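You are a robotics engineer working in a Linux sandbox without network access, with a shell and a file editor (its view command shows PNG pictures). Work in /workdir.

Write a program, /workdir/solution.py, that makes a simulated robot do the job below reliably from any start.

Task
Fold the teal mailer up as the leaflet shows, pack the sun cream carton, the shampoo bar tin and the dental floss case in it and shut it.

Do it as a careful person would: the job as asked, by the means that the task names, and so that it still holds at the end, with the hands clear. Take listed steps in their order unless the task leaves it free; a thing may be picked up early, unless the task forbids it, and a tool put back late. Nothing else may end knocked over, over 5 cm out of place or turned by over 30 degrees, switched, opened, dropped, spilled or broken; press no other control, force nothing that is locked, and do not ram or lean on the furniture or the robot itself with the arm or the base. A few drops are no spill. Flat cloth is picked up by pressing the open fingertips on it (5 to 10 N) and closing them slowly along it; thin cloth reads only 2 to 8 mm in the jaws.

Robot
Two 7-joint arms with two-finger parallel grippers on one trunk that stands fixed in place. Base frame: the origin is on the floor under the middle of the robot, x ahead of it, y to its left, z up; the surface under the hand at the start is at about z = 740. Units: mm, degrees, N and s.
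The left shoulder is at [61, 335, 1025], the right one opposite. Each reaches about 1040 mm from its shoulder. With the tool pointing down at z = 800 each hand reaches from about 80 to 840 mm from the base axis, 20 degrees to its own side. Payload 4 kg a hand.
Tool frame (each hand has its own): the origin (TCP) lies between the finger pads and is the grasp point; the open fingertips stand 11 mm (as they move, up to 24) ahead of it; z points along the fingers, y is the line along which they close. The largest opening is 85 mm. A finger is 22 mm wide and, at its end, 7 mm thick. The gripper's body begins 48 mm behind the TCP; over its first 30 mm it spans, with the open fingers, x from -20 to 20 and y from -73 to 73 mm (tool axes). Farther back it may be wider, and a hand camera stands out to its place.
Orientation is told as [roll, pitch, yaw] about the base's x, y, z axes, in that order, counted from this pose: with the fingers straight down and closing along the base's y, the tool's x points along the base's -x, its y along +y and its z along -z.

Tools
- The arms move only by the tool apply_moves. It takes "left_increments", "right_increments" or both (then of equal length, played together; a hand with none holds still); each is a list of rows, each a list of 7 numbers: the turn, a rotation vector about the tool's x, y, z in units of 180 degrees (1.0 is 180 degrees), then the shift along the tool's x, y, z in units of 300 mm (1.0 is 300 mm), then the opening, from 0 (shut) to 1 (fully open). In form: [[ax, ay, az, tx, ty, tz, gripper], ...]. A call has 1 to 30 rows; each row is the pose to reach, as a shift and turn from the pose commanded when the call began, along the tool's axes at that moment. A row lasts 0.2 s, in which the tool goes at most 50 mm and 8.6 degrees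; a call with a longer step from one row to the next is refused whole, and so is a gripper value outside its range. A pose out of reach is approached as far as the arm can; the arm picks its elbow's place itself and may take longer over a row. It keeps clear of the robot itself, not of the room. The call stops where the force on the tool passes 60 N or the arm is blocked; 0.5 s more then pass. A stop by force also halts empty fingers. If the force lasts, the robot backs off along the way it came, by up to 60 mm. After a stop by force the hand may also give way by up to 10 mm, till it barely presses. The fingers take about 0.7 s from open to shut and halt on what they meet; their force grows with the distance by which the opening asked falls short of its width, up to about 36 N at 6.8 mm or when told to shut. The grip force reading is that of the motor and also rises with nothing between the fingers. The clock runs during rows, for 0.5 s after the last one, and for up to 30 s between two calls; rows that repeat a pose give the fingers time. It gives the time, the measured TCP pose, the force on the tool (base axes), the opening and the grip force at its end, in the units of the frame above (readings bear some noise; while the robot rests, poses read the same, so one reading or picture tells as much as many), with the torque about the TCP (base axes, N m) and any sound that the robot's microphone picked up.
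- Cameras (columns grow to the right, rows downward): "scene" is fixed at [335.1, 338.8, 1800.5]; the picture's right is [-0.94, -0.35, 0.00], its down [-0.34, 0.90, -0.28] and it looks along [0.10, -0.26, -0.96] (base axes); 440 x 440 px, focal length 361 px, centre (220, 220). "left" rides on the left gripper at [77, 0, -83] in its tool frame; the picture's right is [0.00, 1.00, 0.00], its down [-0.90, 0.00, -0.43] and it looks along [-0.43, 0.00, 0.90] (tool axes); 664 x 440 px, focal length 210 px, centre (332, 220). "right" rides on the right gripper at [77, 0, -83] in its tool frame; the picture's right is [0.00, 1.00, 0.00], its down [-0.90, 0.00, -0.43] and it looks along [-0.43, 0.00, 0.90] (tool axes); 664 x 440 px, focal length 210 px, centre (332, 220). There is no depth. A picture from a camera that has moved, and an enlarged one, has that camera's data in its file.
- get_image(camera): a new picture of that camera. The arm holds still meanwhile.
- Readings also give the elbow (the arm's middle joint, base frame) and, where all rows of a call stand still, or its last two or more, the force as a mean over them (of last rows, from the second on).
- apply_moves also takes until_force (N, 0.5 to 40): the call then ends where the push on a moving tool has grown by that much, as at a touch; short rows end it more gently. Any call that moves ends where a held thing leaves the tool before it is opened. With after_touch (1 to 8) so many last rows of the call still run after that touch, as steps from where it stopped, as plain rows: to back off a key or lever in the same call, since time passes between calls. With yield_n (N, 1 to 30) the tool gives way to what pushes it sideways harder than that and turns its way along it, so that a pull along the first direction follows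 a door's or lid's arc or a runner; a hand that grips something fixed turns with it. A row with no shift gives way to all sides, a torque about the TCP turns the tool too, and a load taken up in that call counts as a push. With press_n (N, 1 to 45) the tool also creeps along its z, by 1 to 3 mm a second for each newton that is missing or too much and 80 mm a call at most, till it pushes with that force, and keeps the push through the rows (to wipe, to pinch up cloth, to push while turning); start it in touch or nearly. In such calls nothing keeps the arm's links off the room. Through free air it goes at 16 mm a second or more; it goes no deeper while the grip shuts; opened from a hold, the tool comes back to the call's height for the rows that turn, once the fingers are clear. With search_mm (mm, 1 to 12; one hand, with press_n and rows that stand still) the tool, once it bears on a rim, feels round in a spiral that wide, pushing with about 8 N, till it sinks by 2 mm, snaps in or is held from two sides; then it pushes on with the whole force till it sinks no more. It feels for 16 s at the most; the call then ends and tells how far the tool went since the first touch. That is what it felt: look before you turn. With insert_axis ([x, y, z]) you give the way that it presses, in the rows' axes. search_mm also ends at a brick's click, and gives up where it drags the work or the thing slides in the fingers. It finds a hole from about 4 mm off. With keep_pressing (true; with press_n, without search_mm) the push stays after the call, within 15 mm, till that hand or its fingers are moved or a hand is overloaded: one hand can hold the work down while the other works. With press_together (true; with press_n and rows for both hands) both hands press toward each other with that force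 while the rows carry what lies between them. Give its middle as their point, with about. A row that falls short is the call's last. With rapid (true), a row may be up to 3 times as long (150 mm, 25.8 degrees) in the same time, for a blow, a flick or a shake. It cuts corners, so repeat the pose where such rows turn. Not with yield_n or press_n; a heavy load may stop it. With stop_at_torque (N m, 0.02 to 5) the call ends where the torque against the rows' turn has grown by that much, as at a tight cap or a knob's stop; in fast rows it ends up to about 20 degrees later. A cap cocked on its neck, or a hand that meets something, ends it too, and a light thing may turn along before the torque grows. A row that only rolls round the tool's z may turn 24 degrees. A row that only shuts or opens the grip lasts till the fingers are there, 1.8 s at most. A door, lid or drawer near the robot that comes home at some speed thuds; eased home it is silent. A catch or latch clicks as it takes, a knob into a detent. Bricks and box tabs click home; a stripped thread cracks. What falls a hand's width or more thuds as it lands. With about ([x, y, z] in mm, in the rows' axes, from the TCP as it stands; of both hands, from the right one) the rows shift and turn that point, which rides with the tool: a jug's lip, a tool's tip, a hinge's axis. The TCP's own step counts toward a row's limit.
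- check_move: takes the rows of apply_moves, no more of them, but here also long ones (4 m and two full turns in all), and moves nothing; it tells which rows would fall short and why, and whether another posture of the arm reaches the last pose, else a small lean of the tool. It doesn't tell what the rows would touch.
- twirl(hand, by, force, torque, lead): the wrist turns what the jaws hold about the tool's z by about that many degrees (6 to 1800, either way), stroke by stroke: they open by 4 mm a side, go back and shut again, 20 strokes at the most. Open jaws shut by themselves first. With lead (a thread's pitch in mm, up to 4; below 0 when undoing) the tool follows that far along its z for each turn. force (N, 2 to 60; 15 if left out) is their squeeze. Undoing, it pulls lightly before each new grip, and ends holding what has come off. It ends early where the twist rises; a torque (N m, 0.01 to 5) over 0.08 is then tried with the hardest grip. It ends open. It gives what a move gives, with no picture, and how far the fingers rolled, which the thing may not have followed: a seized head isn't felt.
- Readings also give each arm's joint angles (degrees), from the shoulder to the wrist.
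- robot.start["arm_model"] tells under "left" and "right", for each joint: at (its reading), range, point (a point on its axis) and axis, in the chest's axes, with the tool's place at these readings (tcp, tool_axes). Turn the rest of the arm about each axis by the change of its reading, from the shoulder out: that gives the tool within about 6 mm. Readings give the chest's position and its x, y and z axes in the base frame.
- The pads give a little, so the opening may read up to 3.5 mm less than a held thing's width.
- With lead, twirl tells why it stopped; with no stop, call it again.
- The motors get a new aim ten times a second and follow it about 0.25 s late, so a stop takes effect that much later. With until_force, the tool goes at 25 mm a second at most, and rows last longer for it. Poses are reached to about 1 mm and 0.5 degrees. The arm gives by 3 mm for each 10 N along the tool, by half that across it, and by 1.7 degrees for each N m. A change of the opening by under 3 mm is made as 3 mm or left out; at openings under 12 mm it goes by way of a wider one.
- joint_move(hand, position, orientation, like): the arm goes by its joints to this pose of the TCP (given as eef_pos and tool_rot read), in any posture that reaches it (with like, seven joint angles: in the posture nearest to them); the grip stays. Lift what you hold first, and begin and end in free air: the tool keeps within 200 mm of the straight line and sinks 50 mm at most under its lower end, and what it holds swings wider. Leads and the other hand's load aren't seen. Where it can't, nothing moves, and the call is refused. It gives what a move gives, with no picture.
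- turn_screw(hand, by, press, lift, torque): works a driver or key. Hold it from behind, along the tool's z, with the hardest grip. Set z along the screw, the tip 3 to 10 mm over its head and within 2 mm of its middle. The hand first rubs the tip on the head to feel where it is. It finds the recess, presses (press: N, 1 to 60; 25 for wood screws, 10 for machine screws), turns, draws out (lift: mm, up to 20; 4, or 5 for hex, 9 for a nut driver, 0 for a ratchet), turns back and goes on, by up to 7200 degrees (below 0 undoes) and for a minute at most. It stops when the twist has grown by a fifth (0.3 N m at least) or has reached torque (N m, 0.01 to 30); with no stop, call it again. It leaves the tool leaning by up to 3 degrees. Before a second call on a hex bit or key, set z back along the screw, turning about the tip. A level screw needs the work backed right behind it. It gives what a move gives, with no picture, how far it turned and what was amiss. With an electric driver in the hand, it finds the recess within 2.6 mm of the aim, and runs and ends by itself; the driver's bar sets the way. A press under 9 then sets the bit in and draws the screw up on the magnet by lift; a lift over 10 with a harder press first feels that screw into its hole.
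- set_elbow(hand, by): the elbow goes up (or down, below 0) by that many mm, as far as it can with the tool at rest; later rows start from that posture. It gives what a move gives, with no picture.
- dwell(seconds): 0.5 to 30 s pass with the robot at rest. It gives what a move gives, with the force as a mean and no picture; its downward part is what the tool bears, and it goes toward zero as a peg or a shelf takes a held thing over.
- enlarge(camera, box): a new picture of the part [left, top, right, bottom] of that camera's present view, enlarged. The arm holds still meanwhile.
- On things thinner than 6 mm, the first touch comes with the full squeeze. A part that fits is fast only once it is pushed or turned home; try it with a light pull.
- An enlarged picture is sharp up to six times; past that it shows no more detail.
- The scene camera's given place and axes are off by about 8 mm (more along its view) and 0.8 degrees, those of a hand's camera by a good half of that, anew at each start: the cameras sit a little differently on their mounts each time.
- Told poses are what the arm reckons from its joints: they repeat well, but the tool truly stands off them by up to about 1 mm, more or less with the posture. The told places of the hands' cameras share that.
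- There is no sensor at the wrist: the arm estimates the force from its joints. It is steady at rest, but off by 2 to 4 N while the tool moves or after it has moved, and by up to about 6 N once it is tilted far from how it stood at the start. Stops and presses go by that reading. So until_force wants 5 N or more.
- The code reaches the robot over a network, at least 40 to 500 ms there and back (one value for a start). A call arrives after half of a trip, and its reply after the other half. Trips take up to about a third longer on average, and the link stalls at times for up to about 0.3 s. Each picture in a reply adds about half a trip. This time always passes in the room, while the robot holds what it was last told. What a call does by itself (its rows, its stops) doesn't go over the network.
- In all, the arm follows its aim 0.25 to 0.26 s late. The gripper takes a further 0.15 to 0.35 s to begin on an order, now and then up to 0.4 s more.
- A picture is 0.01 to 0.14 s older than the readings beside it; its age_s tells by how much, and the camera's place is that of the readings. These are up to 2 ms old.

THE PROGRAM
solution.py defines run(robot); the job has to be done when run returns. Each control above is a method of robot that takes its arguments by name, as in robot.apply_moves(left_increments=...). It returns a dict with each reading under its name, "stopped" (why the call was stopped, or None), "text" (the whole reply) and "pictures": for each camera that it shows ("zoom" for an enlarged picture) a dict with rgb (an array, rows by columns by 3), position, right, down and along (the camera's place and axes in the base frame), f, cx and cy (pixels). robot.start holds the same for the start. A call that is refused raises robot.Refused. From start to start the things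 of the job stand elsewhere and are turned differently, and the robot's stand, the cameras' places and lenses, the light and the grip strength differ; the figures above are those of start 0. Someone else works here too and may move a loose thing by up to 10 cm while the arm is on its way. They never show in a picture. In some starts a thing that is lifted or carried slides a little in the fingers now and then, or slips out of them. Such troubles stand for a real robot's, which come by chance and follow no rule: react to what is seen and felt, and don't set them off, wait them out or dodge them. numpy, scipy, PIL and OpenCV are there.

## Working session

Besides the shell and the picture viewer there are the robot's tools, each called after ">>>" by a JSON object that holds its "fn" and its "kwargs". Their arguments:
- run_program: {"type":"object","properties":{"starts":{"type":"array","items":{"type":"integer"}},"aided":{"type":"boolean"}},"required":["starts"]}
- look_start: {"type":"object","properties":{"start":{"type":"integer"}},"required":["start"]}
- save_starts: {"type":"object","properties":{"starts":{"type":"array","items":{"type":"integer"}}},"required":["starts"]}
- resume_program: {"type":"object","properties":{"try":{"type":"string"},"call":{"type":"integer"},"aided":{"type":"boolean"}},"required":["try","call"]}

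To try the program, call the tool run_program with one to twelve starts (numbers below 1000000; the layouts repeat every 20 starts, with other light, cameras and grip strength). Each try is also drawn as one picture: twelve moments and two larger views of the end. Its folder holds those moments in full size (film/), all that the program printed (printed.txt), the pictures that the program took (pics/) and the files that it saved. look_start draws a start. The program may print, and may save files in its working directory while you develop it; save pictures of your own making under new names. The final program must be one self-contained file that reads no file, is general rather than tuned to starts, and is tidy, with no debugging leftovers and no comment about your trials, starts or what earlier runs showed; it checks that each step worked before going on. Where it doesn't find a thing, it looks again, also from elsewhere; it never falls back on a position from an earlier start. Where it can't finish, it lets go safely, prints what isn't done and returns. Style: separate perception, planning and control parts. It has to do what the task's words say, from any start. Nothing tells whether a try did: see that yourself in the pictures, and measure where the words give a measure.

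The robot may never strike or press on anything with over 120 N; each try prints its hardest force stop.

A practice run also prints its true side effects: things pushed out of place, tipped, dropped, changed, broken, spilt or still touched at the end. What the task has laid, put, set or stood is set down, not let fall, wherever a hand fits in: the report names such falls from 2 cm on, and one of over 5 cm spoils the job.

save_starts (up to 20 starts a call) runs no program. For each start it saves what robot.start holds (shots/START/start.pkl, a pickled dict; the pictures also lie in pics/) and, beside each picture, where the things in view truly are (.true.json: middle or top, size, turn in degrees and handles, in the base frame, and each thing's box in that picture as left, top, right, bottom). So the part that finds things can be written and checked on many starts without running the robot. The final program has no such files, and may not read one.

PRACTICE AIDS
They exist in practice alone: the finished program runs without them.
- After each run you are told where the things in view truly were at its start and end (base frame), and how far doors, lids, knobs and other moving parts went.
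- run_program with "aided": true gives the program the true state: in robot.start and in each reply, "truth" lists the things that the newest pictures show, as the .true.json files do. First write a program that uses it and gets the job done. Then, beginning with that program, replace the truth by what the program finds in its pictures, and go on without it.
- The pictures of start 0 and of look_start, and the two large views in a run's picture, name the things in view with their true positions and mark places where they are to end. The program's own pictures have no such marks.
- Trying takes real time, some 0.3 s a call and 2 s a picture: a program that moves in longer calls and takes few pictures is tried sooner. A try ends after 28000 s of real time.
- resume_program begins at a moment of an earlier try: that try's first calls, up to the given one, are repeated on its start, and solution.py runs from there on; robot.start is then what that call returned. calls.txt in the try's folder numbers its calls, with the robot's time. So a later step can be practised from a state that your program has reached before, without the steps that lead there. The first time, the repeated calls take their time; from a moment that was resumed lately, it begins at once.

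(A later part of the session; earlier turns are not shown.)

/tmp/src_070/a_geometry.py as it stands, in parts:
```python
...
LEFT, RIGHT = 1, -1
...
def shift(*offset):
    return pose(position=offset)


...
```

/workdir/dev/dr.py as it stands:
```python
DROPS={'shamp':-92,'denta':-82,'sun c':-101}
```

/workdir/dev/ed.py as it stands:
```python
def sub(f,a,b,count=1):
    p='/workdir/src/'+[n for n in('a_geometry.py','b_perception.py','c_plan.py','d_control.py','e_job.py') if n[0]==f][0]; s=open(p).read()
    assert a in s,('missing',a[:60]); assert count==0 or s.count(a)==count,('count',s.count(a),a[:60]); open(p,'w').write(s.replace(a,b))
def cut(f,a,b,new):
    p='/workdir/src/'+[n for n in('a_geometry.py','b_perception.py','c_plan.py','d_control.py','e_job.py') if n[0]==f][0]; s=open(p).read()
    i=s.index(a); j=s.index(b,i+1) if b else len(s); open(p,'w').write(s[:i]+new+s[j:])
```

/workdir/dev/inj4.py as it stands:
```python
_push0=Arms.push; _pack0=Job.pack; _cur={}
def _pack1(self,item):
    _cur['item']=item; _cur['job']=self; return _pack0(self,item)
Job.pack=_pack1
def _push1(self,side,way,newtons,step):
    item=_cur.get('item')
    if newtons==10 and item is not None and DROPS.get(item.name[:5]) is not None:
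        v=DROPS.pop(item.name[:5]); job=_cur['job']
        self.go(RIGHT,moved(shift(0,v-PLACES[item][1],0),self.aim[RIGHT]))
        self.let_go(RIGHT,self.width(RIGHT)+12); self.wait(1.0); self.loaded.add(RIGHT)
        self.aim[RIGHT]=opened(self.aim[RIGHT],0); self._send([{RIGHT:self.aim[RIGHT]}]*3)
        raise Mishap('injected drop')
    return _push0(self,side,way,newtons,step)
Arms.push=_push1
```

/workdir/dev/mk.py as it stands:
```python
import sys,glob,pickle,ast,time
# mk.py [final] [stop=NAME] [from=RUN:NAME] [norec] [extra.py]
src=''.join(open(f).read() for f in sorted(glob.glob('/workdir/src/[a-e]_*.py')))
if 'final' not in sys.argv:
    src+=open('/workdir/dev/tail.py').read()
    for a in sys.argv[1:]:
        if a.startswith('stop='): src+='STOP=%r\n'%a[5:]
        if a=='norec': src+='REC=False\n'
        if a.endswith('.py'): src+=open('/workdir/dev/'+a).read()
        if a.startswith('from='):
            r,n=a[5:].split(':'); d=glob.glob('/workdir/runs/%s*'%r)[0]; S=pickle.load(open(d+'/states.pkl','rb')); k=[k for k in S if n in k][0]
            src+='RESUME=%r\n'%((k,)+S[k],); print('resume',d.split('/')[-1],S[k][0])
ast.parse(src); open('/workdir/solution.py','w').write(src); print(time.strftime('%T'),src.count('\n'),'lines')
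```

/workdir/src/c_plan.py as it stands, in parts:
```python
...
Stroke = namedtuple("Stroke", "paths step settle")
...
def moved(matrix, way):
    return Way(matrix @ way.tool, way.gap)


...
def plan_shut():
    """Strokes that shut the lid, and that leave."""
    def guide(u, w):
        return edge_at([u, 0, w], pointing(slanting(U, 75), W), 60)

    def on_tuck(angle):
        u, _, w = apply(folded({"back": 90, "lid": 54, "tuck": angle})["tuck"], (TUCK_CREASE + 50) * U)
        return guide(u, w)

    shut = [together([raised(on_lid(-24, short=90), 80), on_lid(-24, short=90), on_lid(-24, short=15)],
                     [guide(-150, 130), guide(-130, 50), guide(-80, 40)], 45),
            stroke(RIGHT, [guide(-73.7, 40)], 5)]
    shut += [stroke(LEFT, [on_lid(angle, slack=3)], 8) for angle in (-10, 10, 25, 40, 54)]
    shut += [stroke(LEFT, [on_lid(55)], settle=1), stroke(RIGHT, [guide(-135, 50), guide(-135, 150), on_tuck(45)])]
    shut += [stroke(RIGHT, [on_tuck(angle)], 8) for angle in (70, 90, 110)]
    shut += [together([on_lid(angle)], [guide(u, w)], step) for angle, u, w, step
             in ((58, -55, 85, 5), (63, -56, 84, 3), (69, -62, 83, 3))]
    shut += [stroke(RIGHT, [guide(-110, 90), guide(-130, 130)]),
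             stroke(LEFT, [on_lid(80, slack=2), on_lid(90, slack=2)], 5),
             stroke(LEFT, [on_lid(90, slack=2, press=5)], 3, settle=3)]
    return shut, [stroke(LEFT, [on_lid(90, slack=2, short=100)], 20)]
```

```bash
cd /workdir; cp solution.py /tmp/dev_now.py; cat > solution.py <<'E'
def run(robot):
    r=robot.start
    print({k:r[k] for k in r if k.startswith(('left_','right_')) and 'elbow' not in k and 'torque' not in k and 'joint' not in k},r.get('stopped'))
    print('  ',[(t['name'][12:],round(t['now'],1),t['centre']) for t in r.get('truth') or [] if 'now' in t and any(n in t['name'] for n in('lid','tuck','front wall','back wall'))],[(t['centre'],t['yaw'],t['tilt']) for t in r.get('truth') or [] if t['name']=='teal mailer'])
E
for s in 52 56 59; do awk '/^== shut/{c=1} c' runs/078_start$s/log.txt | cut -c1-150 | sed -n '11,30p'; done
```

```text
265 shut L[112 1 86] F[-1 0 4] w82 R[-77 0 51] F[-1 -3 -1] w62 [2 0 -1 0]  
266 shut R[-71 0 51] F[-1 -4 0] w62  
267 shut L[84 -1 87] F[1 0 3] w83 L=-10 [0 0 -1 0]  
268 shut L[64 0 87] F[1 0 4] w83 L=8 [-1 0 -1 0]  
269 shut L[58 0 85] F[2 1 4] w83 L=22  
270 shut L[52 0 82] F[2 1 5] w83 L=35  
271 shut L[47 0 78] F[3 1 6] w80 L=49 [-2 0 -1 0]  
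272 shut L[45 0 77] F[3 1 6] w78  
273 shut R[-84 -1 155] F[-1 -4 1] w59 [-4 0 -1 0]  
274 shut R[-78 0 134] F[0 -1 3] w59 L=51 T=78  
275 shut R[-66 0 121] F[-3 -4 0] w59 T=93 [-1 0 0 0]  
276 shut R[-51 0 113] F[-4 -4 2] w59 L=53 T=111 [0 0 0 0]  
277 shut L[45 -1 74] F[4 -2 3] w76 R[-53 -1 97] F[-4 -4 4] w60 L=60 T=113 [2 0 0 0]  
278 shut L[43 -1 73] F[5 -1 3] w75 R[-54 0 95] F[-4 -3 1] w60 [3 0 0 0]  
279 shut L[42 0 73] F[1 -2 3] w72 R[-59 0 94] F[-2 -3 0] w59 L=64 T=105 [2 0 0 0]  stopped in row 3 (left hand): the held thing left the tool; the com
280 shut R[-127 0 141] F[-1 -2 -1] w59  
281 shut L[41 0 59] F[1 -1 0] w67 L=90 T=90 [1 0 0 0]  
282 shut L[41 0 60] F[1 1 7] w65  
284 shut L[87 0 148] F[1 -1 0] w67  
285 park L[241 -2 233] F[-1 0 2] w84  
274 shut L[112 0 86] F[-1 -1 -1] w82 R[-77 0 50] F[-2 0 0] w60 [0 -2 0 0]  
275 shut R[-71 0 50] F[-2 1 2] w60  
276 shut L[85 0 87] F[1 -2 -1] w82 L=-10  
277 shut L[66 0 87] F[2 -1 1] w83 L=6  
278 shut L[59 0 85] F[3 -1 2] w83 L=20 [-1 -3 0 0]  
279 shut L[53 0 83] F[4 0 3] w83 L=34  
280 shut L[48 -1 77] F[3 -1 3] w80 L=49 [-2 -3 0 0]  
281 shut L[46 -1 77] F[2 -1 3] w78  
282 shut R[-84 1 154] F[-2 1 2] w60  
283 shut R[-78 0 134] F[-4 2 2] w60 L=52 T=75  
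284 shut R[-66 0 121] F[-3 1 2] w60 T=92 [-1 -3 0 0]  
285 shut R[-52 0 113] F[-4 2 1] w60 L=54 T=108 [2 -3 0 0]  
286 shut L[47 -1 74] F[5 0 0] w76 R[-54 0 95] F[-4 1 5] w60 L=62 [5 -3 0 0]  
287 shut L[45 0 73] F[2 0 2] w76 R[-54 0 94] F[-6 1 3] w60  
288 shut L[43 -1 72] F[2 -1 5] w74 R[-59 0 94] F[-2 0 1] w60 L=66 T=104 [3 -3 0 0]  
289 shut R[-126 0 141] F[-2 0 1] w60  
290 shut L[41 0 61] F[1 0 2] w66 L=88 T=92 [2 -3 0 0]  
291 shut L[41 0 61] F[1 2 4] w64 L=91 T=89  
293 shut L[87 0 149] F[0 0 0] w66 [2 -2 0 0]  
294 park L[241 -1 234] F[-1 0 1] w83  
265 shut L[112 -1 86] F[0 0 2] w82 R[-76 0 51] F[0 1 4] w60 [0 1 -1 0]  
266 shut R[-70 0 51] F[-1 2 4] w60 [2 1 -1 0]  
267 shut L[84 -2 87] F[1 0 3] w82 L=-10 [1 1 0 0]  
268 shut L[66 -2 87] F[2 -2 3] w82 L=8  
269 shut L[59 -2 85] F[3 0 2] w83 L=22 [0 1 0 0]  
270 shut L[54 -2 82] F[4 -1 4] w83 L=34 [-1 1 0 0]  
271 shut L[48 -2 77] F[3 0 4] w79 L=50  
272 shut L[46 -2 77] F[2 1 5] w77  
273 shut R[-84 0 155] F[0 3 5] w60  
274 shut R[-77 0 134] F[0 2 7] w60 L=52 T=75  
275 shut R[-66 -1 121] F[-2 3 8] w60 T=92 [1 0 0 0]  
276 shut R[-51 0 113] F[-2 0 7] w60 T=110 [2 1 0 0]  
277 shut L[46 -2 75] F[3 -1 2] w77 R[-53 0 97] F[-1 0 7] w60 L=61 T=112 [4 1 0 0]  
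278 shut L[45 -2 73] F[3 0 3] w75 R[-54 0 95] F[-1 -1 6] w60  
279 shut L[44 -2 73] F[2 -2 3] w73 R[-59 0 94] F[3 0 6] w60 L=65 T=104 [3 1 0 0]  stopped in row 3 (left hand): the held thing left the tool; the comm
280 shut R[-127 1 140] F[2 -1 1] w60  
281 shut L[41 0 60] F[1 0 3] w66 L=89 T=91 [2 2 0 0]  
282 shut L[41 0 60] F[2 0 7] w64 L=91 T=89  
284 shut L[86 0 149] F[1 -1 -1] w66  
285 park L[241 -2 234] F[0 -1 1] w84  
```

>>> {"fn": "resume_program", "kwargs": {"try": "070_start56", "call": 310, "aided": true}}

```text
start 56: the program ran to its end; ended at 655 s after 0 calls; force stops 0; side effects: post box lid is still touched; post box flap is still touched; picture: runs/079_start56/film.png
truly, at the start (base frame, mm): teal mailer middle [391.0, 260.0, 741.0], turned -99.0 degrees; sun cream carton middle [580.0, -227.0, 756.0], turned 2.0 degrees; teal mailer inside top [395.0, 259.0, 743.0], turned -99.0 degrees; shampoo bar tin middle [570.0, -147.0, 755.0], turned -9.0 degrees; dental floss case middle [592.0, -62.0, 754.0], turned 5.0 degrees; teal mailer left back ear middle [513.0, 377.0, 741.0], turned to 0.0 degrees (shut 90.0, open 0.0); teal mailer left lid wing middle [614.0, 349.0, 741.0], turned to 0.0 degrees (shut 90.0, open 0.0); teal mailer back wall middle [493.0, 243.0, 741.0], turned to -0.0 degrees (shut 90.0, open 0.0); teal mailer lid middle [593.0, 227.0, 741.0], turned to -0.0 degrees (shut 90.0, open 0.0); teal mailer left outer wall middle [415.0, 403.0, 741.0], turned to 0.0 degrees (shut 90.0, open 0.0); teal mailer left wall top middle [421.0, 442.0, 741.0], turned to 0.0 degrees (shut 90.0, open 0.0); teal mailer tuck flap middle [689.0, 211.0, 741.0], turned to -0.0 degrees (shut 90.0, open 0.0); teal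 mailer left inner wall middle [427.0, 481.0, 741.0], turned to 0.0 degrees (shut 90.0, open 0.0); teal mailer right lid wing middle [573.0, 104.0, 741.0], turned to 0.0 degrees (shut 90.0, open 0.0); teal mailer right back ear middle [469.0, 110.0, 741.0], turned to 0.0 degrees (shut 90.0, open 0.0); teal mailer left front ear middle [313.0, 410.0, 741.0], turned to -0.0 degrees (shut 90.0, open 0.0)
truly, at the end (base frame, mm): teal mailer middle [450.0, 144.0, 741.0], turned 0.0 degrees; shampoo bar tin middle [423.0, 125.0, 752.0], turned 140.0 degrees; teal mailer tuck flap middle [450.0, 87.0, 847.0], turned to 103.2 degrees (shut 90.0, open 0.0); teal mailer lid middle [450.0, 153.0, 847.0], turned to 59.3 degrees (shut 90.0, open 0.0); teal mailer back wall middle [450.0, 210.0, 778.0], turned to 91.1 degrees (shut 90.0, open 0.0); teal mailer front wall middle [450.0, 77.0, 778.0], turned to 88.8 degrees (shut 90.0, open 0.0); teal mailer left lid wing middle [352.0, 139.0, 823.0], turned to 88.6 degrees (shut 90.0, open 0.0); teal mailer left wall top middle [345.0, 144.0, 814.0], turned to 91.4 degrees (shut 90.0, open 0.0); teal mailer left back ear middle [345.0, 180.0, 776.0], turned to 89.6 degrees (shut 90.0, open 0.0); teal mailer right wall top middle [555.0, 144.0, 815.0], turned to 89.7 degrees (shut 90.0, open 0.0); teal mailer left inner wall middle [349.0, 144.0, 778.0], turned to 88.0 degrees (shut 90.0, open 0.0); teal mailer right inner wall middle [552.0, 144.0, 779.0], turned to 89.7 degrees (shut 90.0, open 0.0); teal mailer left front ear middle [345.0, 107.0, 777.0], turned to 89.6 degrees (shut 90.0, open 0.0); teal mailer left outer wall middle [342.0, 145.0, 778.0], turned to 89.6 degrees (shut 90.0, open 0.0); teal mailer right outer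 wall middle [559.0, 144.0, 778.0], turned to 89.6 degrees (shut 90.0, open 0.0); toiletry board middle [582.0, -142.0, 745.0], turned -1.0 degrees
truly, parts that move: teal mailer left back ear turns from 90 (shut) to 0 (open) degrees: 0 at the start, 0 to 90 on the way, 89.6 at the end; teal mailer left lid wing turns from 90 (shut) to 0 (open) degrees: 0 at the start, 0 to 164.6 on the way, 88.6 at the end; teal mailer back wall turns from 90 (shut) to 0 (open) degrees: -0 at the start, -0 to 91.1 on the way, 91.1 at the end; teal mailer lid turns from 90 (shut) to 0 (open) degrees: -0 at the start, -23.1 to 59.3 on the way, 59.3 at the end; teal mailer left outer wall turns from 90 (shut) to 0 (open) degrees: 0 at the start, 0 to 90.3 on the way, 89.6 at the end; teal mailer left wall top turns from 90 (shut) to 0 (open) degrees: 0 at the start, 0 to 99.6 on the way, 91.4 at the end; teal mailer tuck flap turns from 90 (shut) to 0 (open) degrees: -0 at the start, -0 to 111.5 on the way, 103.2 at the end; teal mailer left inner wall turns from 90 (shut) to 0 (open) degrees: 0 at the start, 0 to 108.6 on the way, 88 at the end
{'left_eef_pos': [448.9, 193.7, 827.1], 'left_tool_rot': [44.7, 0.1, 179.6], 'left_wrist_force': [0.1, 6.7, 14.4], 'left_width': 77.7, 'left_finger_force': 8.1, 'right_eef_pos': [446.7, 63.6, 838.7], 'right_tool_rot': [-0.2, 74.8, -90.4], 'right_wrist_force': [-0.2, -2.4, 1.2], 'right_width': 60.7, 'right_finger_force': 0.4} None
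   [('tuck flap', 103.2, [450.0, 87.0, 847.0]), ('lid', 59.3, [450.0, 153.0, 847.0]), ('back wall', 91.1, [450.0, 210.0, 778.0]), ('front wall', 88.8, [450.0, 77.0, 778.0]), ('left lid wing', 88.6, [352.0, 139.0, 823.0]), ('right lid wing', 88.6, [548.0, 138.0, 823.0])] [([450.0, 144.0, 741.0], 0.0, 0)]
```

>>> {"fn": "resume_program", "kwargs": {"try": "070_start56", "call": 307, "aided": true}}

```text
start 56: the program ran to its end; ended at 649 s after 0 calls; force stops 0; side effects: post box lid is still touched; post box flap is still touched; picture: runs/080_start56/film.png
truly, at the start (base frame, mm): teal mailer middle [391.0, 260.0, 741.0], turned -99.0 degrees; sun cream carton middle [580.0, -227.0, 756.0], turned 2.0 degrees; teal mailer inside top [395.0, 259.0, 743.0], turned -99.0 degrees; shampoo bar tin middle [570.0, -147.0, 755.0], turned -9.0 degrees; dental floss case middle [592.0, -62.0, 754.0], turned 5.0 degrees; teal mailer left back ear middle [513.0, 377.0, 741.0], turned to 0.0 degrees (shut 90.0, open 0.0); teal mailer left lid wing middle [614.0, 349.0, 741.0], turned to 0.0 degrees (shut 90.0, open 0.0); teal mailer back wall middle [493.0, 243.0, 741.0], turned to -0.0 degrees (shut 90.0, open 0.0); teal mailer lid middle [593.0, 227.0, 741.0], turned to -0.0 degrees (shut 90.0, open 0.0); teal mailer left outer wall middle [415.0, 403.0, 741.0], turned to 0.0 degrees (shut 90.0, open 0.0); teal mailer left wall top middle [421.0, 442.0, 741.0], turned to 0.0 degrees (shut 90.0, open 0.0); teal mailer tuck flap middle [689.0, 211.0, 741.0], turned to -0.0 degrees (shut 90.0, open 0.0); teal mailer left inner wall middle [427.0, 481.0, 741.0], turned to 0.0 degrees (shut 90.0, open 0.0); teal mailer right lid wing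 middle [573.0, 104.0, 741.0], turned to 0.0 degrees (shut 90.0, open 0.0); teal mailer right back ear middle [469.0, 110.0, 741.0], turned to 0.0 degrees (shut 90.0, open 0.0); teal mailer left front ear middle [313.0, 410.0, 741.0], turned to -0.0 degrees (shut 90.0, open 0.0)
truly, at the end (base frame, mm): teal mailer middle [450.0, 139.0, 741.0], turned 0.0 degrees; sun cream carton middle [489.0, 141.0, 753.0], turned -90.0 degrees; shampoo bar tin middle [423.0, 121.0, 752.0], turned 140.0 degrees; teal mailer tuck flap middle [450.0, 93.0, 862.0], turned to 111.5 degrees (shut 90.0, open 0.0); teal mailer back wall middle [450.0, 205.0, 778.0], turned to 91.0 degrees (shut 90.0, open 0.0); teal mailer lid middle [450.0, 153.0, 854.0], turned to 51.0 degrees (shut 90.0, open 0.0); teal mailer front wall middle [450.0, 73.0, 778.0], turned to 90.9 degrees (shut 90.0, open 0.0); teal mailer left lid wing middle [352.0, 136.0, 833.0], turned to 88.5 degrees (shut 90.0, open 0.0); teal mailer right lid wing middle [548.0, 135.0, 833.0], turned to 88.5 degrees (shut 90.0, open 0.0); teal mailer left back ear middle [345.0, 175.0, 776.0], turned to 89.6 degrees (shut 90.0, open 0.0); teal mailer left wall top middle [345.0, 139.0, 814.0], turned to 91.4 degrees (shut 90.0, open 0.0); teal mailer right wall top middle [555.0, 139.0, 815.0], turned to 89.7 degrees (shut 90.0, open 0.0); teal mailer left inner wall middle [349.0, 139.0, 778.0], turned to 88.0 degrees (shut 90.0, open 0.0); teal mailer right inner wall middle [551.0, 139.0, 779.0], turned to 89.7 degrees (shut 90.0, open 0.0); teal mailer left outer wall middle [341.0, 139.0, 778.0], turned to 89.6 degrees (shut 90.0, open 0.0); teal mailer left front ear middle [345.0, 104.0, 776.0], turned to 89.6 degrees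 (shut 90.0, open 0.0)
truly, parts that move: teal mailer left back ear turns from 90 (shut) to 0 (open) degrees: 0 at the start, 0 to 90 on the way, 89.6 at the end; teal mailer left lid wing turns from 90 (shut) to 0 (open) degrees: 0 at the start, 0 to 164.6 on the way, 88.5 at the end; teal mailer back wall turns from 90 (shut) to 0 (open) degrees: -0 at the start, -0 to 91.1 on the way, 91 at the end; teal mailer lid turns from 90 (shut) to 0 (open) degrees: -0 at the start, -23.1 to 51 on the way, 51 at the end; teal mailer left outer wall turns from 90 (shut) to 0 (open) degrees: 0 at the start, 0 to 90.3 on the way, 89.6 at the end; teal mailer left wall top turns from 90 (shut) to 0 (open) degrees: 0 at the start, 0 to 99.6 on the way, 91.4 at the end; teal mailer tuck flap turns from 90 (shut) to 0 (open) degrees: -0 at the start, -0 to 111.5 on the way, 111.5 at the end; teal mailer left inner wall turns from 90 (shut) to 0 (open) degrees: 0 at the start, 0 to 108.6 on the way, 88 at the end
{'left_eef_pos': [448.6, 197.5, 824.6], 'left_tool_rot': [53.5, -0.1, -179.9], 'left_wrist_force': [0.7, 1.1, 0.3], 'left_width': 77.7, 'left_finger_force': 0.3, 'right_eef_pos': [447.6, 70.3, 859.1], 'right_tool_rot': [-0.4, 75.3, -90.6], 'right_wrist_force': [-3.1, -3.5, 3.8], 'right_width': 60.7, 'right_finger_force': 0.6} None
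   [('tuck flap', 111.5, [450.0, 93.0, 863.0]), ('back wall', 91.0, [450.0, 205.0, 778.0]), ('lid', 50.7, [450.0, 153.0, 855.0]), ('front wall', 90.9, [450.0, 73.0, 778.0]), ('left lid wing', 88.5, [352.0, 136.0, 833.0]), ('right lid wing', 88.5, [548.0, 135.0, 833.0])] [([450.0, 139.0, 741.0], 0.0, 0)]
```

```bash
cd /workdir; cp /tmp/solution_070.py solution.py; sed -n 1,110p src/a_geometry.py
```

```text
"""Fold a flat roll-end mailer, pack three toiletries in it and shut it.

Units are mm, degrees and newtons; poses are 4x4 matrices. The mailer's frame lies on the
table under the middle of its floor panel: u points toward the lid, v to the left, w up.
`side` is +1 for the left and -1 for the right, of the robot and of the mailer alike.

The parts are: geometry and models, perception, planning (hand paths), control, the job.
"""
import re
from collections import namedtuple
from functools import partial

import cv2
import numpy as np
from scipy.spatial import KDTree
from scipy.spatial.transform import Rotation

# ======================================================================================
# Geometry and models
# ======================================================================================

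TABLE = 740.0
LEFT, RIGHT = 1, -1
HAND = {LEFT: "left", RIGHT: "right"}
U, V, W = np.eye(3)
TOOL_AT_REST = np.diag([-1.0, 1.0, -1.0])


def sin(degrees):
    return np.sin(np.radians(degrees))


def cos(degrees):
    return np.cos(np.radians(degrees))


def unit(vector):
    return np.asarray(vector, float) / np.linalg.norm(vector)


def pose(rotation=np.eye(3), position=(0, 0, 0)):
    matrix = np.eye(4)
    matrix[:3, :3], matrix[:3, 3] = rotation, position
    return matrix


def shift(*offset):
    return pose(position=offset)


def turn(axis, degrees, about=(0, 0, 0)):
    """Rotation about a unit axis through a point."""
    x, y, z = axis
    cross = np.array([[0, -z, y], [z, 0, -x], [-y, x, 0]])
    rotation = np.eye(3) + sin(degrees) * cross + (1 - cos(degrees)) * cross @ cross
    return pose(rotation, about - rotation @ about)


def on_table(x, y, yaw):
    return shift(x, y, TABLE) @ turn(W, yaw)


def apply(matrix, points):
    return np.asarray(points, float) @ matrix[:3, :3].T + matrix[:3, 3]


def inverse(matrix):
    return np.linalg.inv(matrix)


def wrap(degrees, period=360.0):
    return (degrees + period / 2) % period - period / 2


# ---- The mailer: panels of 3 mm card, as they lie in the flat blank -------------------

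CARD = 3.0
HALF_DEPTH = 66.5    # u of the front and back creases
HALF_WIDTH = 108.5   # v of the side creases
FRONT_EDGE = 139.3   # -u of the front wall's free edge
LID_CREASE = 138.7
TUCK_CREASE = 268.6
WING_CREASE = 97.3
SIDE_EDGE = 258.7    # v of the inner walls' free edges

Panel = namedtuple("Panel", "parent crease axis outline")


def flap(name, side):
    return HAND[side] + " " + name


def ears(side):
    return [flap("back ear", side), flap("front ear", side)]


def wall(side):
    return [flap("outer wall", side), flap("wall top", side), flap("inner wall", side)]


def _panels():
    def both_sides(half):
        return half + [(u, -v) for u, v in reversed(half)]

    panels = {
        "floor": Panel(None, None, None, both_sides([(-HALF_DEPTH, HALF_WIDTH), (HALF_DEPTH, HALF_WIDTH)])),
        "front": Panel("floor", -HALF_DEPTH * U, V, both_sides([(-FRONT_EDGE, 105), (-HALF_DEPTH, 105)])),
        "back": Panel("floor", HALF_DEPTH * U, -V, both_sides([(HALF_DEPTH, 105), (LID_CREASE, 105)])),
        "lid": Panel("back", LID_CREASE * U, -V, both_sides([(LID_CREASE, 97.3), (TUCK_CREASE, 97.3)])),
        "tuck": Panel("lid", TUCK_CREASE * U, -V,
```

```bash
cd /workdir/dev; cat > /tmp/e.py <<'E'
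from ed import *
sub('c','in ((58, -55, 85, 5), (63, -56, 84, 3), (69, -62, 83, 3))]','in ((58, -55, 85, 5), (63, -56, 84, 3), (68, -57, 84, 3), (72, -62, 83, 3))]')
E
PYTHONPATH=. python3 /tmp/e.py; cat > off.py <<'E'
_ps=plan_shut
def plan_shut():
    a,b=_ps()
    M={LEFT:shift(*OFFL),RIGHT:shift(*OFFR)}
    return [Stroke({s:[moved(M[s],w) for w in p] for s,p in x.paths.items()},x.step,x.settle) for x in a],b
E
echo "OFFL=(2,0,3);OFFR=(-2,0,0)" > o1.py;  python3 mk.py "from=078_start56:shut" norec off.py o1.py
```

```text
resume 078_start56 263
12:16:12 1783 lines
```

>>> {"fn": "resume_program", "kwargs": {"try": "078_start56", "call": 263, "aided": true}}

```text
start 56: the program ran to its end; ended at 619 s after 35 calls; force stops 0; side effects: none; picture: runs/081_start56/film.png
truly, at the start (base frame, mm): teal mailer middle [391.0, 260.0, 741.0], turned -99.0 degrees; sun cream carton middle [580.0, -227.0, 756.0], turned 2.0 degrees; teal mailer inside top [395.0, 259.0, 743.0], turned -99.0 degrees; shampoo bar tin middle [570.0, -147.0, 755.0], turned -9.0 degrees; dental floss case middle [592.0, -62.0, 754.0], turned 5.0 degrees; teal mailer left back ear middle [513.0, 377.0, 741.0], turned to 0.0 degrees (shut 90.0, open 0.0); teal mailer left lid wing middle [614.0, 349.0, 741.0], turned to 0.0 degrees (shut 90.0, open 0.0); teal mailer back wall middle [493.0, 243.0, 741.0], turned to -0.0 degrees (shut 90.0, open 0.0); teal mailer lid middle [593.0, 227.0, 741.0], turned to -0.0 degrees (shut 90.0, open 0.0); teal mailer left outer wall middle [415.0, 403.0, 741.0], turned to 0.0 degrees (shut 90.0, open 0.0); teal mailer left wall top middle [421.0, 442.0, 741.0], turned to 0.0 degrees (shut 90.0, open 0.0); teal mailer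 tuck flap middle [689.0, 211.0, 741.0], turned to -0.0 degrees (shut 90.0, open 0.0); teal mailer left inner wall middle [427.0, 481.0, 741.0], turned to 0.0 degrees (shut 90.0, open 0.0); teal mailer right lid wing middle [573.0, 104.0, 741.0], turned to 0.0 degrees (shut 90.0, open 0.0); teal mailer right back ear middle [469.0, 110.0, 741.0], turned to 0.0 degrees (shut 90.0, open 0.0); teal mailer left front ear middle [313.0, 410.0, 741.0], turned to -0.0 degrees (shut 90.0, open 0.0)
truly, at the end (base frame, mm): teal mailer front wall middle [449.0, 72.0, 778.0], turned to 89.3 degrees (shut 90.0, open 0.0); teal mailer tuck flap middle [449.0, 75.0, 779.0], turned to 89.8 degrees (shut 90.0, open 0.0); toiletry board middle [582.0, -142.0, 745.0], turned -1.0 degrees; teal mailer back wall middle [450.0, 205.0, 778.0], turned to 91.0 degrees (shut 90.0, open 0.0); teal mailer lid middle [450.0, 139.0, 813.0], turned to 89.8 degrees (shut 90.0, open 0.0); teal mailer left wall top middle [344.0, 139.0, 814.0], turned to 92.1 degrees (shut 90.0, open 0.0); teal mailer right wall top middle [555.0, 139.0, 815.0], turned to 89.7 degrees (shut 90.0, open 0.0); teal mailer left lid wing middle [353.0, 139.0, 786.0], turned to 91.0 degrees (shut 90.0, open 0.0); teal mailer left inner wall middle [348.0, 139.0, 778.0], turned to 87.3 degrees (shut 90.0, open 0.0); teal mailer right inner wall middle [551.0, 139.0, 779.0], turned to 89.8 degrees (shut 90.0, open 0.0); teal mailer left outer wall middle [341.0, 139.0, 778.0], turned to 89.6 degrees (shut 90.0, open 0.0); teal mailer right outer wall middle [558.0, 139.0, 778.0], turned to 89.6 degrees (shut 90.0, open 0.0)
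truly, parts that move: teal mailer left back ear turns from 90 (shut) to 0 (open) degrees: 0 at the start, -2.3 to 159.3 on the way, 89.6 at the end; teal mailer left lid wing turns from 90 (shut) to 0 (open) degrees: 0 at the start, -0.1 to 164.9 on the way, 91 at the end; teal mailer back wall turns from 90 (shut) to 0 (open) degrees: -0 at the start, -0 to 136.1 on the way, 91 at the end; teal mailer lid turns from 90 (shut) to 0 (open) degrees: -0 at the start, -35 to 89.8 on the way, 89.8 at the end; teal mailer left outer wall turns from 90 (shut) to 0 (open) degrees: 0 at the start, 0 to 90.3 on the way, 89.6 at the end; teal mailer left wall top turns from 90 (shut) to 0 (open) degrees: 0 at the start, 0 to 99.5 on the way, 92.1 at the end; teal mailer tuck flap turns from 90 (shut) to 0 (open) degrees: -0 at the start, -0.1 to 114.5 on the way, 89.8 at the end; teal mailer left inner wall turns from 90 (shut) to 0 (open) degrees: 0 at the start, 0 to 108.4 on the way, 87.3 at the end
The mailer is folded, packed and shut.
```

```bash
cd /workdir/runs; tail -n 22 $(ls -d 081*)/log.txt | cut -c1-150; cd ../dev; echo "OFFL=(-2,0,-3);OFFR=(2,0,0)" > o1.py;  python3 mk.py "from=078_start56:shut" norec off.py o1.py
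```

```text
277 shut L[68 0 89] F[2 -1 -1] w82 L=4 [-1 -1 0 0]  
278 shut L[60 -1 88] F[4 -1 1] w83 L=17 [-2 -1 0 0]  
279 shut L[56 -1 85] F[4 0 2] w83 L=30 [-2 -2 0 0]  
280 shut L[50 -2 81] F[2 0 4] w80 L=44  
281 shut L[48 -1 81] F[2 -2 4] w78  
282 shut R[-88 -1 155] F[-4 2 1] w60 T=66  
283 shut R[-80 -1 135] F[-4 0 1] w61 T=83  
284 shut R[-68 -1 123] F[-6 0 2] w61 T=98  
285 shut R[-53 0 114] F[-5 2 0] w61 T=113  
286 shut L[48 -1 78] F[1 -1 2] w77 R[-54 0 97] F[-4 0 2] w61 L=51 [-1 -2 0 0]  
287 shut L[47 -1 78] F[3 1 7] w76 R[-55 -1 95] F[-4 1 -1] w61  
288 shut L[46 -1 76] F[3 1 8] w75 R[-56 -1 95] F[-5 0 -1] w61 L=57  
289 shut L[45 -1 75] F[3 1 8] w73 R[-62 0 95] F[-5 0 1] w61 T=106 L=62  
290 shut R[-129 -1 142] F[-1 0 0] w60  
291 shut L[43 -1 65] F[0 -1 3] w67 T=95 L=84  
292 shut L[43 -1 62] F[0 0 2] w64 T=90 L=90  
294 shut L[87 -1 149] F[0 0 -1] w67  
295 park L[242 0 234] F[0 -1 -1] w84  
296 park R[-242 -1 233] F[-2 3 0] w85  
298 LOOK fit_ 2: s0.90 err[-0.8 2.1 -0.0] L=90/90 T=88/90 lG=90/91 rG=90/89 0.4s
!! The mailer is folded, packed and shut.
== end t=618 lG=91 rG=89 lW=92 rW=90 lO=90 rO=90 lI=87 rI=90 lBE=90 rBE=90 lFE=90 F=89 rFE=90 B=91 T=90 L=90 sun c[3 37 13] shamp[-22 -28 12] denta[31
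resume 078_start56 263
12:25:28 1783 lines
```

>>> {"fn": "resume_program", "kwargs": {"try": "078_start56", "call": 263, "aided": true}}

```text
start 56: the program ran to its end; ended at 617 s after 35 calls; force stops 0; side effects: none; picture: runs/082_start56/film.png
truly, at the start (base frame, mm): teal mailer middle [391.0, 260.0, 741.0], turned -99.0 degrees; sun cream carton middle [580.0, -227.0, 756.0], turned 2.0 degrees; teal mailer inside top [395.0, 259.0, 743.0], turned -99.0 degrees; shampoo bar tin middle [570.0, -147.0, 755.0], turned -9.0 degrees; dental floss case middle [592.0, -62.0, 754.0], turned 5.0 degrees; teal mailer left back ear middle [513.0, 377.0, 741.0], turned to 0.0 degrees (shut 90.0, open 0.0); teal mailer left lid wing middle [614.0, 349.0, 741.0], turned to 0.0 degrees (shut 90.0, open 0.0); teal mailer back wall middle [493.0, 243.0, 741.0], turned to -0.0 degrees (shut 90.0, open 0.0); teal mailer lid middle [593.0, 227.0, 741.0], turned to -0.0 degrees (shut 90.0, open 0.0); teal mailer left outer wall middle [415.0, 403.0, 741.0], turned to 0.0 degrees (shut 90.0, open 0.0); teal mailer left wall top middle [421.0, 442.0, 741.0], turned to 0.0 degrees (shut 90.0, open 0.0); teal mailer tuck flap middle [689.0, 211.0, 741.0], turned to -0.0 degrees (shut 90.0, open 0.0); teal mailer left inner wall middle [427.0, 481.0, 741.0], turned to 0.0 degrees (shut 90.0, open 0.0); teal mailer right lid wing middle [573.0, 104.0, 741.0], turned to 0.0 degrees (shut 90.0, open 0.0); teal mailer right back ear middle [469.0, 110.0, 741.0], turned to 0.0 degrees (shut 90.0, open 0.0); teal mailer left front ear middle [313.0, 410.0, 741.0], turned to -0.0 degrees (shut 90.0, open 0.0)
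truly, at the end (base frame, mm): teal mailer front wall middle [449.0, 73.0, 778.0], turned to 89.3 degrees (shut 90.0, open 0.0); teal mailer back wall middle [449.0, 206.0, 778.0], turned to 90.8 degrees (shut 90.0, open 0.0); toiletry board middle [582.0, -142.0, 745.0], turned -1.0 degrees; teal mailer tuck flap middle [449.0, 77.0, 777.0], turned to 88.4 degrees (shut 90.0, open 0.0); teal mailer lid middle [449.0, 141.0, 812.0], turned to 91.2 degrees (shut 90.0, open 0.0); teal mailer left wall top middle [344.0, 141.0, 814.0], turned to 91.9 degrees (shut 90.0, open 0.0); teal mailer right wall top middle [554.0, 140.0, 815.0], turned to 89.5 degrees (shut 90.0, open 0.0); teal mailer left lid wing middle [352.0, 142.0, 785.0], turned to 91.0 degrees (shut 90.0, open 0.0); teal mailer left inner wall middle [347.0, 141.0, 778.0], turned to 87.6 degrees (shut 90.0, open 0.0); teal mailer right inner wall middle [550.0, 140.0, 779.0], turned to 89.9 degrees (shut 90.0, open 0.0); teal mailer left outer wall middle [340.0, 141.0, 778.0], turned to 89.6 degrees (shut 90.0, open 0.0); teal mailer right outer wall middle [557.0, 140.0, 778.0], turned to 89.6 degrees (shut 90.0, open 0.0)
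truly, parts that move: teal mailer left back ear turns from 90 (shut) to 0 (open) degrees: 0 at the start, 0 to 0 on the way, 0 at the end; teal mailer left lid wing turns from 90 (shut) to 0 (open) degrees: 0 at the start, 0 to 91.3 on the way, 91 at the end; teal mailer back wall turns from 90 (shut) to 0 (open) degrees: -0 at the start, -0 to 91.1 on the way, 90.8 at the end; teal mailer lid turns from 90 (shut) to 0 (open) degrees: -0 at the start, -17.6 to 91.2 on the way, 91.2 at the end; teal mailer left outer wall turns from 90 (shut) to 0 (open) degrees: 0 at the start, 0 to 89.6 on the way, 89.6 at the end; teal mailer left wall top turns from 90 (shut) to 0 (open) degrees: 0 at the start, 0 to 92.3 on the way, 91.9 at the end; teal mailer tuck flap turns from 90 (shut) to 0 (open) degrees: -0 at the start, -0 to 110.7 on the way, 88.4 at the end; teal mailer left inner wall turns from 90 (shut) to 0 (open) degrees: 0 at the start, 0 to 87.6 on the way, 87.6 at the end
The mailer is folded, packed and shut.
```

```bash
cd /workdir/runs; tail -n 22 $(ls -d 082*)/log.txt | cut -c1-150; cd ../dev; echo "DROPS={'sun c':-40,'shamp':-82,'denta':-75}" > dr.py;  python3 mk.py "from=078_start52:pack the sun" norec inj4.py dr.py
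```

```text
277 shut L[63 0 84] F[2 -1 0] w83 L=11  
278 shut L[57 0 82] F[3 0 2] w83 L=24 [2 -3 0 1]  
279 shut L[51 -1 80] F[4 0 2] w84 L=38 [1 -3 0 0]  
280 shut L[46 -1 75] F[4 -2 3] w81 L=54  
281 shut L[44 0 74] F[3 -2 3] w78  
282 shut R[-83 0 154] F[-4 0 3] w60 [-6 -2 0 0]  
283 shut R[-76 0 134] F[-3 1 1] w60 T=77  
284 shut R[-65 -1 122] F[-4 0 4] w60 T=92 L=56 [-1 -2 0 0]  
285 shut R[-51 -1 115] F[-5 2 4] w60 T=108 [2 -2 0 0]  
286 shut L[46 -1 73] F[7 0 0] w78 R[-52 -1 98] F[-9 2 4] w60 L=67 [3 -2 0 1]  
287 shut L[44 -1 70] F[6 0 1] w76 R[-54 -1 96] F[-9 1 4] w60 [3 -2 0 0]  
288 shut L[43 -1 71] F[7 1 6] w75 e4 R[-55 -1 94] F[-10 3 0] w60 T=111 [4 -2 0 0]  
289 shut L[42 -1 71] F[7 -1 9] w74 e5 R[-59 0 92] F[-4 0 0] w60 T=105 [3 -2 0 0]  
290 shut R[-125 0 141] F[-2 1 0] w60 L=70 [0 -2 0 0]  
291 shut L[38 0 59] F[0 0 2] w66 T=90 L=90  stopped in row 2 (left hand): the held thing left the tool; the commanded p
292 shut L[38 0 60] F[1 1 11] w65 e5  
294 shut L[87 0 149] F[0 1 -1] w66  
295 park L[242 0 234] F[0 -1 0] w85  
296 park R[-242 1 233] F[-2 1 3] w85  
298 LOOK fit_ 2: s0.88 err[-0.3 2.3 -0.0] L=90/91 T=90/88 lG=90/91 rG=90/89 0.4s
!! The mailer is folded, packed and shut.
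== end t=616 lG=91 rG=89 lW=92 rW=90 lO=90 rO=90 lI=88 rI=90 rBE=90 T=88 L=91 F=89 B=91 sun c[4 37 13] shamp[-22 -29 12] denta[31 -30 11]
resume 078_start52 166
12:27:02 1792 lines
```

>>> {"fn": "resume_program", "kwargs": {"try": "078_start52", "call": 166, "aided": true}}

```text
start 52: the program ran to its end; ended at 648 s after 195 calls; force stops 0; side effects: none; picture: runs/083_start52/film.png
truly, at the start (base frame, mm): teal mailer middle [455.0, 180.0, 741.0], turned -68.0 degrees; sun cream carton middle [427.0, -193.0, 756.0], turned -80.0 degrees; teal mailer inside top [459.0, 181.0, 743.0], turned -68.0 degrees; shampoo bar tin middle [505.0, -171.0, 755.0], turned -91.0 degrees; dental floss case middle [592.0, -181.0, 754.0], turned -77.0 degrees; teal mailer back wall middle [551.0, 219.0, 741.0], turned to -0.0 degrees (shut 90.0, open 0.0); teal mailer left back ear middle [498.0, 343.0, 741.0], turned to 0.0 degrees (shut 90.0, open 0.0); teal mailer left outer wall middle [400.0, 314.0, 741.0], turned to 0.0 degrees (shut 90.0, open 0.0); teal mailer right back ear middle [601.0, 93.0, 741.0], turned to 0.0 degrees (shut 90.0, open 0.0); teal mailer lid middle [644.0, 258.0, 741.0], turned to 0.0 degrees (shut 90.0, open 0.0); toiletry board middle [511.0, -183.0, 745.0], turned -83.0 degrees; teal mailer front wall middle [360.0, 140.0, 741.0], turned to 0.0 degrees (shut 90.0, open 0.0); teal mailer right outer wall middle [510.0, 46.0, 741.0], turned to 0.0 degrees (shut 90.0, open 0.0); teal mailer left wall top middle [385.0, 351.0, 741.0], turned to 0.0 degrees (shut 90.0, open 0.0); teal mailer left lid wing middle [597.0, 373.0, 741.0], turned to 0.0 degrees (shut 90.0, open 0.0); teal mailer right wall top middle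 [526.0, 9.0, 741.0], turned to 0.0 degrees (shut 90.0, open 0.0)
truly, at the end (base frame, mm): teal mailer middle [406.0, 201.0, 741.0], turned -92.0 degrees; sun cream carton middle [417.0, 230.0, 753.0], turned -8.0 degrees; teal mailer inside top [410.0, 201.0, 743.0], turned -92.0 degrees; shampoo bar tin middle [388.0, 180.0, 752.0], turned 32.0 degrees; dental floss case middle [592.0, -181.0, 754.0], turned -77.0 degrees; teal mailer tuck flap middle [532.0, 196.0, 967.0], turned to -0.0 degrees (shut 90.0, open 0.0); teal mailer lid middle [497.0, 197.0, 875.0], turned to -20.3 degrees (shut 90.0, open 0.0); teal mailer left lid wing middle [502.0, 322.0, 876.0], turned to 0.2 degrees (shut 90.0, open 0.0); teal mailer right wall top middle [402.0, 96.0, 814.0], turned to 91.0 degrees (shut 90.0, open 0.0); teal mailer right lid wing middle [492.0, 73.0, 876.0], turned to 0.9 degrees (shut 90.0, open 0.0); teal mailer front wall middle [340.0, 203.0, 778.0], turned to 89.7 degrees (shut 90.0, open 0.0); teal mailer left wall top middle [410.0, 306.0, 814.0], turned to 91.9 degrees (shut 90.0, open 0.0); teal mailer right inner wall middle [403.0, 99.0, 778.0], turned to 88.5 degrees (shut 90.0, open 0.0); teal mailer right front ear middle [366.0, 97.0, 777.0], turned to 89.6 degrees (shut 90.0, open 0.0); teal mailer right outer wall middle [402.0, 92.0, 778.0], turned to 89.6 degrees (shut 90.0, open 0.0); teal mailer back wall middle [473.0, 198.0, 778.0], turned to 89.4 degrees (shut 90.0, open 0.0)
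truly, parts that move: teal mailer back wall turns from 90 (shut) to 0 (open) degrees: -0 at the start, -0 to 139 on the way, 89.4 at the end; teal mailer left back ear turns from 90 (shut) to 0 (open) degrees: 0 at the start, -6.6 to 159.9 on the way, 89.6 at the end; teal mailer left outer wall turns from 90 (shut) to 0 (open) degrees: 0 at the start, -0.1 to 90.3 on the way, 89.6 at the end; teal mailer right back ear turns from 90 (shut) to 0 (open) degrees: 0 at the start, -0.8 to 161.1 on the way, 89.6 at the end; teal mailer lid turns from 90 (shut) to 0 (open) degrees: 0 at the start, -41.1 to 24.9 on the way, -20.3 at the end; teal mailer front wall turns from 90 (shut) to 0 (open) degrees: 0 at the start, 0 to 139.5 on the way, 89.7 at the end; teal mailer right outer wall turns from 90 (shut) to 0 (open) degrees: 0 at the start, -0.1 to 90.3 on the way, 89.6 at the end; teal mailer left wall top turns from 90 (shut) to 0 (open) degrees: 0 at the start, 0 to 99.4 on the way, 91.9 at the end
Could not pack the sun cream carton: injected drop
The sun cream carton stays where it fell in the mailer
Could not pack the shampoo bar tin: injected drop
Could not pack the shampoo bar tin: the fingers missed it
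Could not pack the shampoo bar tin: the fingers missed it
Could not pack the shampoo bar tin: the fingers missed it
Could not pack the shampoo bar tin: the fingers missed it
Could not pack the shampoo bar tin: the fingers missed it
Not done: pack the shampoo bar tin, pack the dental floss case, fold the tuck flap, fold in the right wing, fold in the left wing, shut the lid
```

```bash
cd /workdir/runs; awk '/^== fold the tuck/{c=1} !c' $(ls -d 083*)/log.txt | grep -E "^==|^!!|SEE|draw_in|pick|thud" | cut -c1-150; tail -n 1 $(ls -d 083*)/log.txt
```

```text
== pack the sun cream carton call 166 t=320 edge 312
168 SEE sun c m0.36 [1 -2] h99 f6 denta m0.08 [-2 0] h14 f6 shamp m0.12 [-1 -2] h152 f6
170 SEE sun c m0.20 [0 -1] h100 f6 denta m0.06 [-2 0] h13 f6 shamp m0.04 [-1 -1] h154 f6
172 SEE sun c m0.12 [0 1] h101 f6 denta m0.09 [-2 2] h13 f6 shamp m0.07 [-1 1] h11 f6
173 pick R[5 -395 43] F[2 -1 0] w56  
174 pick R[5 -395 13] F[3 0 1] w56  
175 pick R[5 -395 10] F[3 0 2] w36 inhand[0 0 17] t0  
176 pick R[5 -395 43] F[2 1 -1] w36 inhand[0 0 17] t0  
!! Could not pack the sun cream carton: injected drop
192 SEE denta m0.09 [-2 0] h13 f6 shamp m0.06 [-1 -1] h52 f6
194 SEE denta m0.06 [-3 -1] h13 f6
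196 SEE denta m0.08 [-1 1] h14 f6 shamp m0.09 [0 -1] h62 f6
198 SEE denta m0.15 [-1 2] h12 f6 shamp m0.05 [1 0] h61 f6
200 SEE shamp m0.06 [-2 -1] h82 f6
202 SEE sun c m0.12 [1 -2] h1 f3
204 SEE sun c m0.08 [0 -2] h179 f3 denta m0.15 [1 2] h13 f6 shamp m0.07 [1 2] h70 f6
206 draw_in L[3 -41 92] F[1 1 1] w0  
207 draw_in L[4 -41 25] F[0 1 4] w0 e15  stopped in row 16 (left hand): the force on the tool changed by as much as 
208 draw_in L[3 5 21] F[1 1 1] w0 [-3 3 0 0]  
209 draw_in L[3 5 220] F[0 1 1] w0  
214 SEE sun c m0.09 [0 -2] h178 f3 denta m0.13 [1 2] h12 f6 shamp m0.09 [1 2] h69 f6
216 draw_in L[2 -38 91] F[0 0 1] w0  
217 draw_in L[2 -37 25] F[0 1 2] w0 e15  stopped in row 16 (left hand): the force on the tool changed by as much as 
218 draw_in L[2 5 22] F[1 0 2] w0 [-3 4 0 0]  
219 draw_in L[2 4 222] F[0 1 0] w0  
224 SEE sun c m0.06 [1 -1] h178 f3 denta m0.12 [1 2] h13 f6 shamp m0.13 [1 3] h123 f6
226 draw_in L[4 -35 90] F[0 -1 1] w0  
227 draw_in L[4 -34 25] F[1 2 1] w0 e15  stopped in row 16 (left hand): the force on the tool changed by as much as 
228 draw_in L[3 5 21] F[1 2 1] w0 [-2 5 0 0]  
229 draw_in L[2 6 222] F[0 0 1] w0  
234 SEE sun c m0.04 [0 -1] h178 f3 denta m0.13 [0 3] h13 f6 shamp m0.19 [-1 5] h125 f6
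236 draw_in L[4 -32 91] F[1 -2 2] w0  
237 draw_in L[5 -30 25] F[0 1 2] w0 e15  stopped in row 16 (left hand): the force on the tool changed by as much as 
238 draw_in L[4 4 24] F[-1 -3 8] w0 [-2 36 0 0]  
239 draw_in L[3 5 221] F[0 1 1] w0  
244 SEE denta m0.15 [0 3] h13 f6 shamp m0.11 [0 3] h135 f6
246 SEE sun c m0.06 [0 -2] h178 f3 denta m0.16 [1 2] h14 f6 shamp m0.07 [2 3] h69 f6
248 SEE sun c m0.05 [0 -1] h178 f3 denta m0.11 [1 3] h13 f6 shamp m0.07 [1 2] h67 f6
!! The sun cream carton stays where it fell in the mailer
== pack the shampoo bar tin call 248 t=468 edge 312
260 SEE denta m0.06 [-2 0] h14 f6 shamp m0.05 [0 -2] h121 f6
262 SEE denta m0.15 [-1 2] h13 f6 shamp m0.09 [0 1] h121 f6
263 pick R[81 -373 42] F[2 0 1] w73  
264 pick R[81 -372 16] F[3 -2 2] w73  
265 pick R[81 -372 11] F[3 -1 2] w53 inhand[0 0 15] t0  
266 pick R[81 -372 43] F[4 1 -1] w53 inhand[-1 0 16] t0  
!! Could not pack the shampoo bar tin: injected drop
282 SEE denta m0.07 [-2 0] h14 f6
284 SEE denta m0.07 [-2 -2] h14 f6
286 SEE denta m0.10 [-2 1] h12 f6
288 SEE denta m0.13 [-1 1] h13 f6
290 SEE
292 SEE sun c m0.26 [1 -3] h179 f3 shamp m0.12 [-1 -4] h136 f3
294 SEE shamp m0.09 [-1 -5] h136 f3
296 draw_in L[-24 -75 93] F[0 -1 0] w0  
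297 draw_in L[-24 -75 37] F[1 1 2] w0 e27 [-3 2 0 0]  stopped in row 13 (left hand): the force on the tool changed by as much as 
298 draw_in L[-19 -20 35] F[1 -2 4] w0  
299 draw_in L[-19 -19 234] F[1 1 1] w0  
304 SEE sun c m0.14 [0 -2] h176 f3 shamp m0.04 [0 -1] h165 f3
306 SEE sun c m0.31 [1 -2] h175 f3 shamp m0.10 [1 -2] h146 f3
308 SEE sun c m0.11 [3 -2] h177 f0 shamp m0.18 [4 -1] h13 f3
309 pick R[-19 -15 103] F[2 2 2] w65  
310 pick R[-17 -11 24] F[3 -1 2] w66 e13  stopped in row 19 (right hand): the force on the tool changed by as much as
!! Could not pack the shampoo bar tin: the fingers missed it
318 SEE denta m0.16 [0 4] h12 f6 shamp m0.21 [0 -2] h166 f3
320 SEE sun c m0.25 [1 -3] h176 f3 shamp m0.07 [0 -1] h16 f3
321 pick R[-20 -16 102] F[3 -2 2] w65  
322 pick R[-18 -16 36] F[4 0 2] w65 e25  stopped in row 17 (right hand): the force on the tool changed by as much as
!! Could not pack the shampoo bar tin: the fingers missed it
330 SEE denta m0.12 [1 3] h13 f6 shamp m0.08 [1 -2] h21 f3
332 SEE sun c m0.14 [2 -2] h176 f3 shamp m0.14 [1 1] h76 f3
333 pick R[-17 -16 102] F[2 0 1] w65  
334 pick R[-16 -16 36] F[1 1 3] w65 e25  stopped in row 17 (right hand): the force on the tool changed by as much as
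!! Could not pack the shampoo bar tin: the fingers missed it
342 SEE denta m0.15 [1 3] h13 f6 shamp m0.09 [-1 -3] h1 f3
344 SEE sun c m0.12 [-1 -2] h175 f3 shamp m0.15 [3 -1] h16 f3
345 pick R[-22 -19 104] F[5 -1 1] w65  
346 pick R[-22 -15 23] F[2 -1 3] w67 e13  stopped in row 19 (right hand): the force on the tool changed by as much as
!! Could not pack the shampoo bar tin: the fingers missed it
354 SEE shamp m0.09 [0 -1] h104 f3
356 SEE sun c m0.15 [0 -2] h174 f3 shamp m0.03 [-1 0] h168 f3
357 pick R[-21 -19 103] F[3 0 0] w65  
358 pick R[-23 -14 23] F[4 -1 3] w66 e12  stopped in row 19 (right hand): the force on the tool changed by as much as
!! Could not pack the shampoo bar tin: the fingers missed it
!! Not done: pack the shampoo bar tin, pack the dental floss case, fold the tuck flap, fold in the right wing, fold in the left wing, shut the lid
== end t=648 lG=0 rG=1 lW=92 rW=91 lO=90 rO=90 lI=88 lFE=90 lBE=90 rI=88 rBE=90 T=-0 L=-20 F=90 B=89 rFE=90 sun c[10 29 13] shamp[-17 -22 12] denta[19
== end t=648 lG=0 rG=1 lW=92 rW=91 lO=90 rO=90 lI=88 lFE=90 lBE=90 rI=88 rBE=90 T=-0 L=-20 F=90 B=89 rFE=90 sun c[10 29 13] shamp[-17 -22 12] denta[199 -375 14]
```

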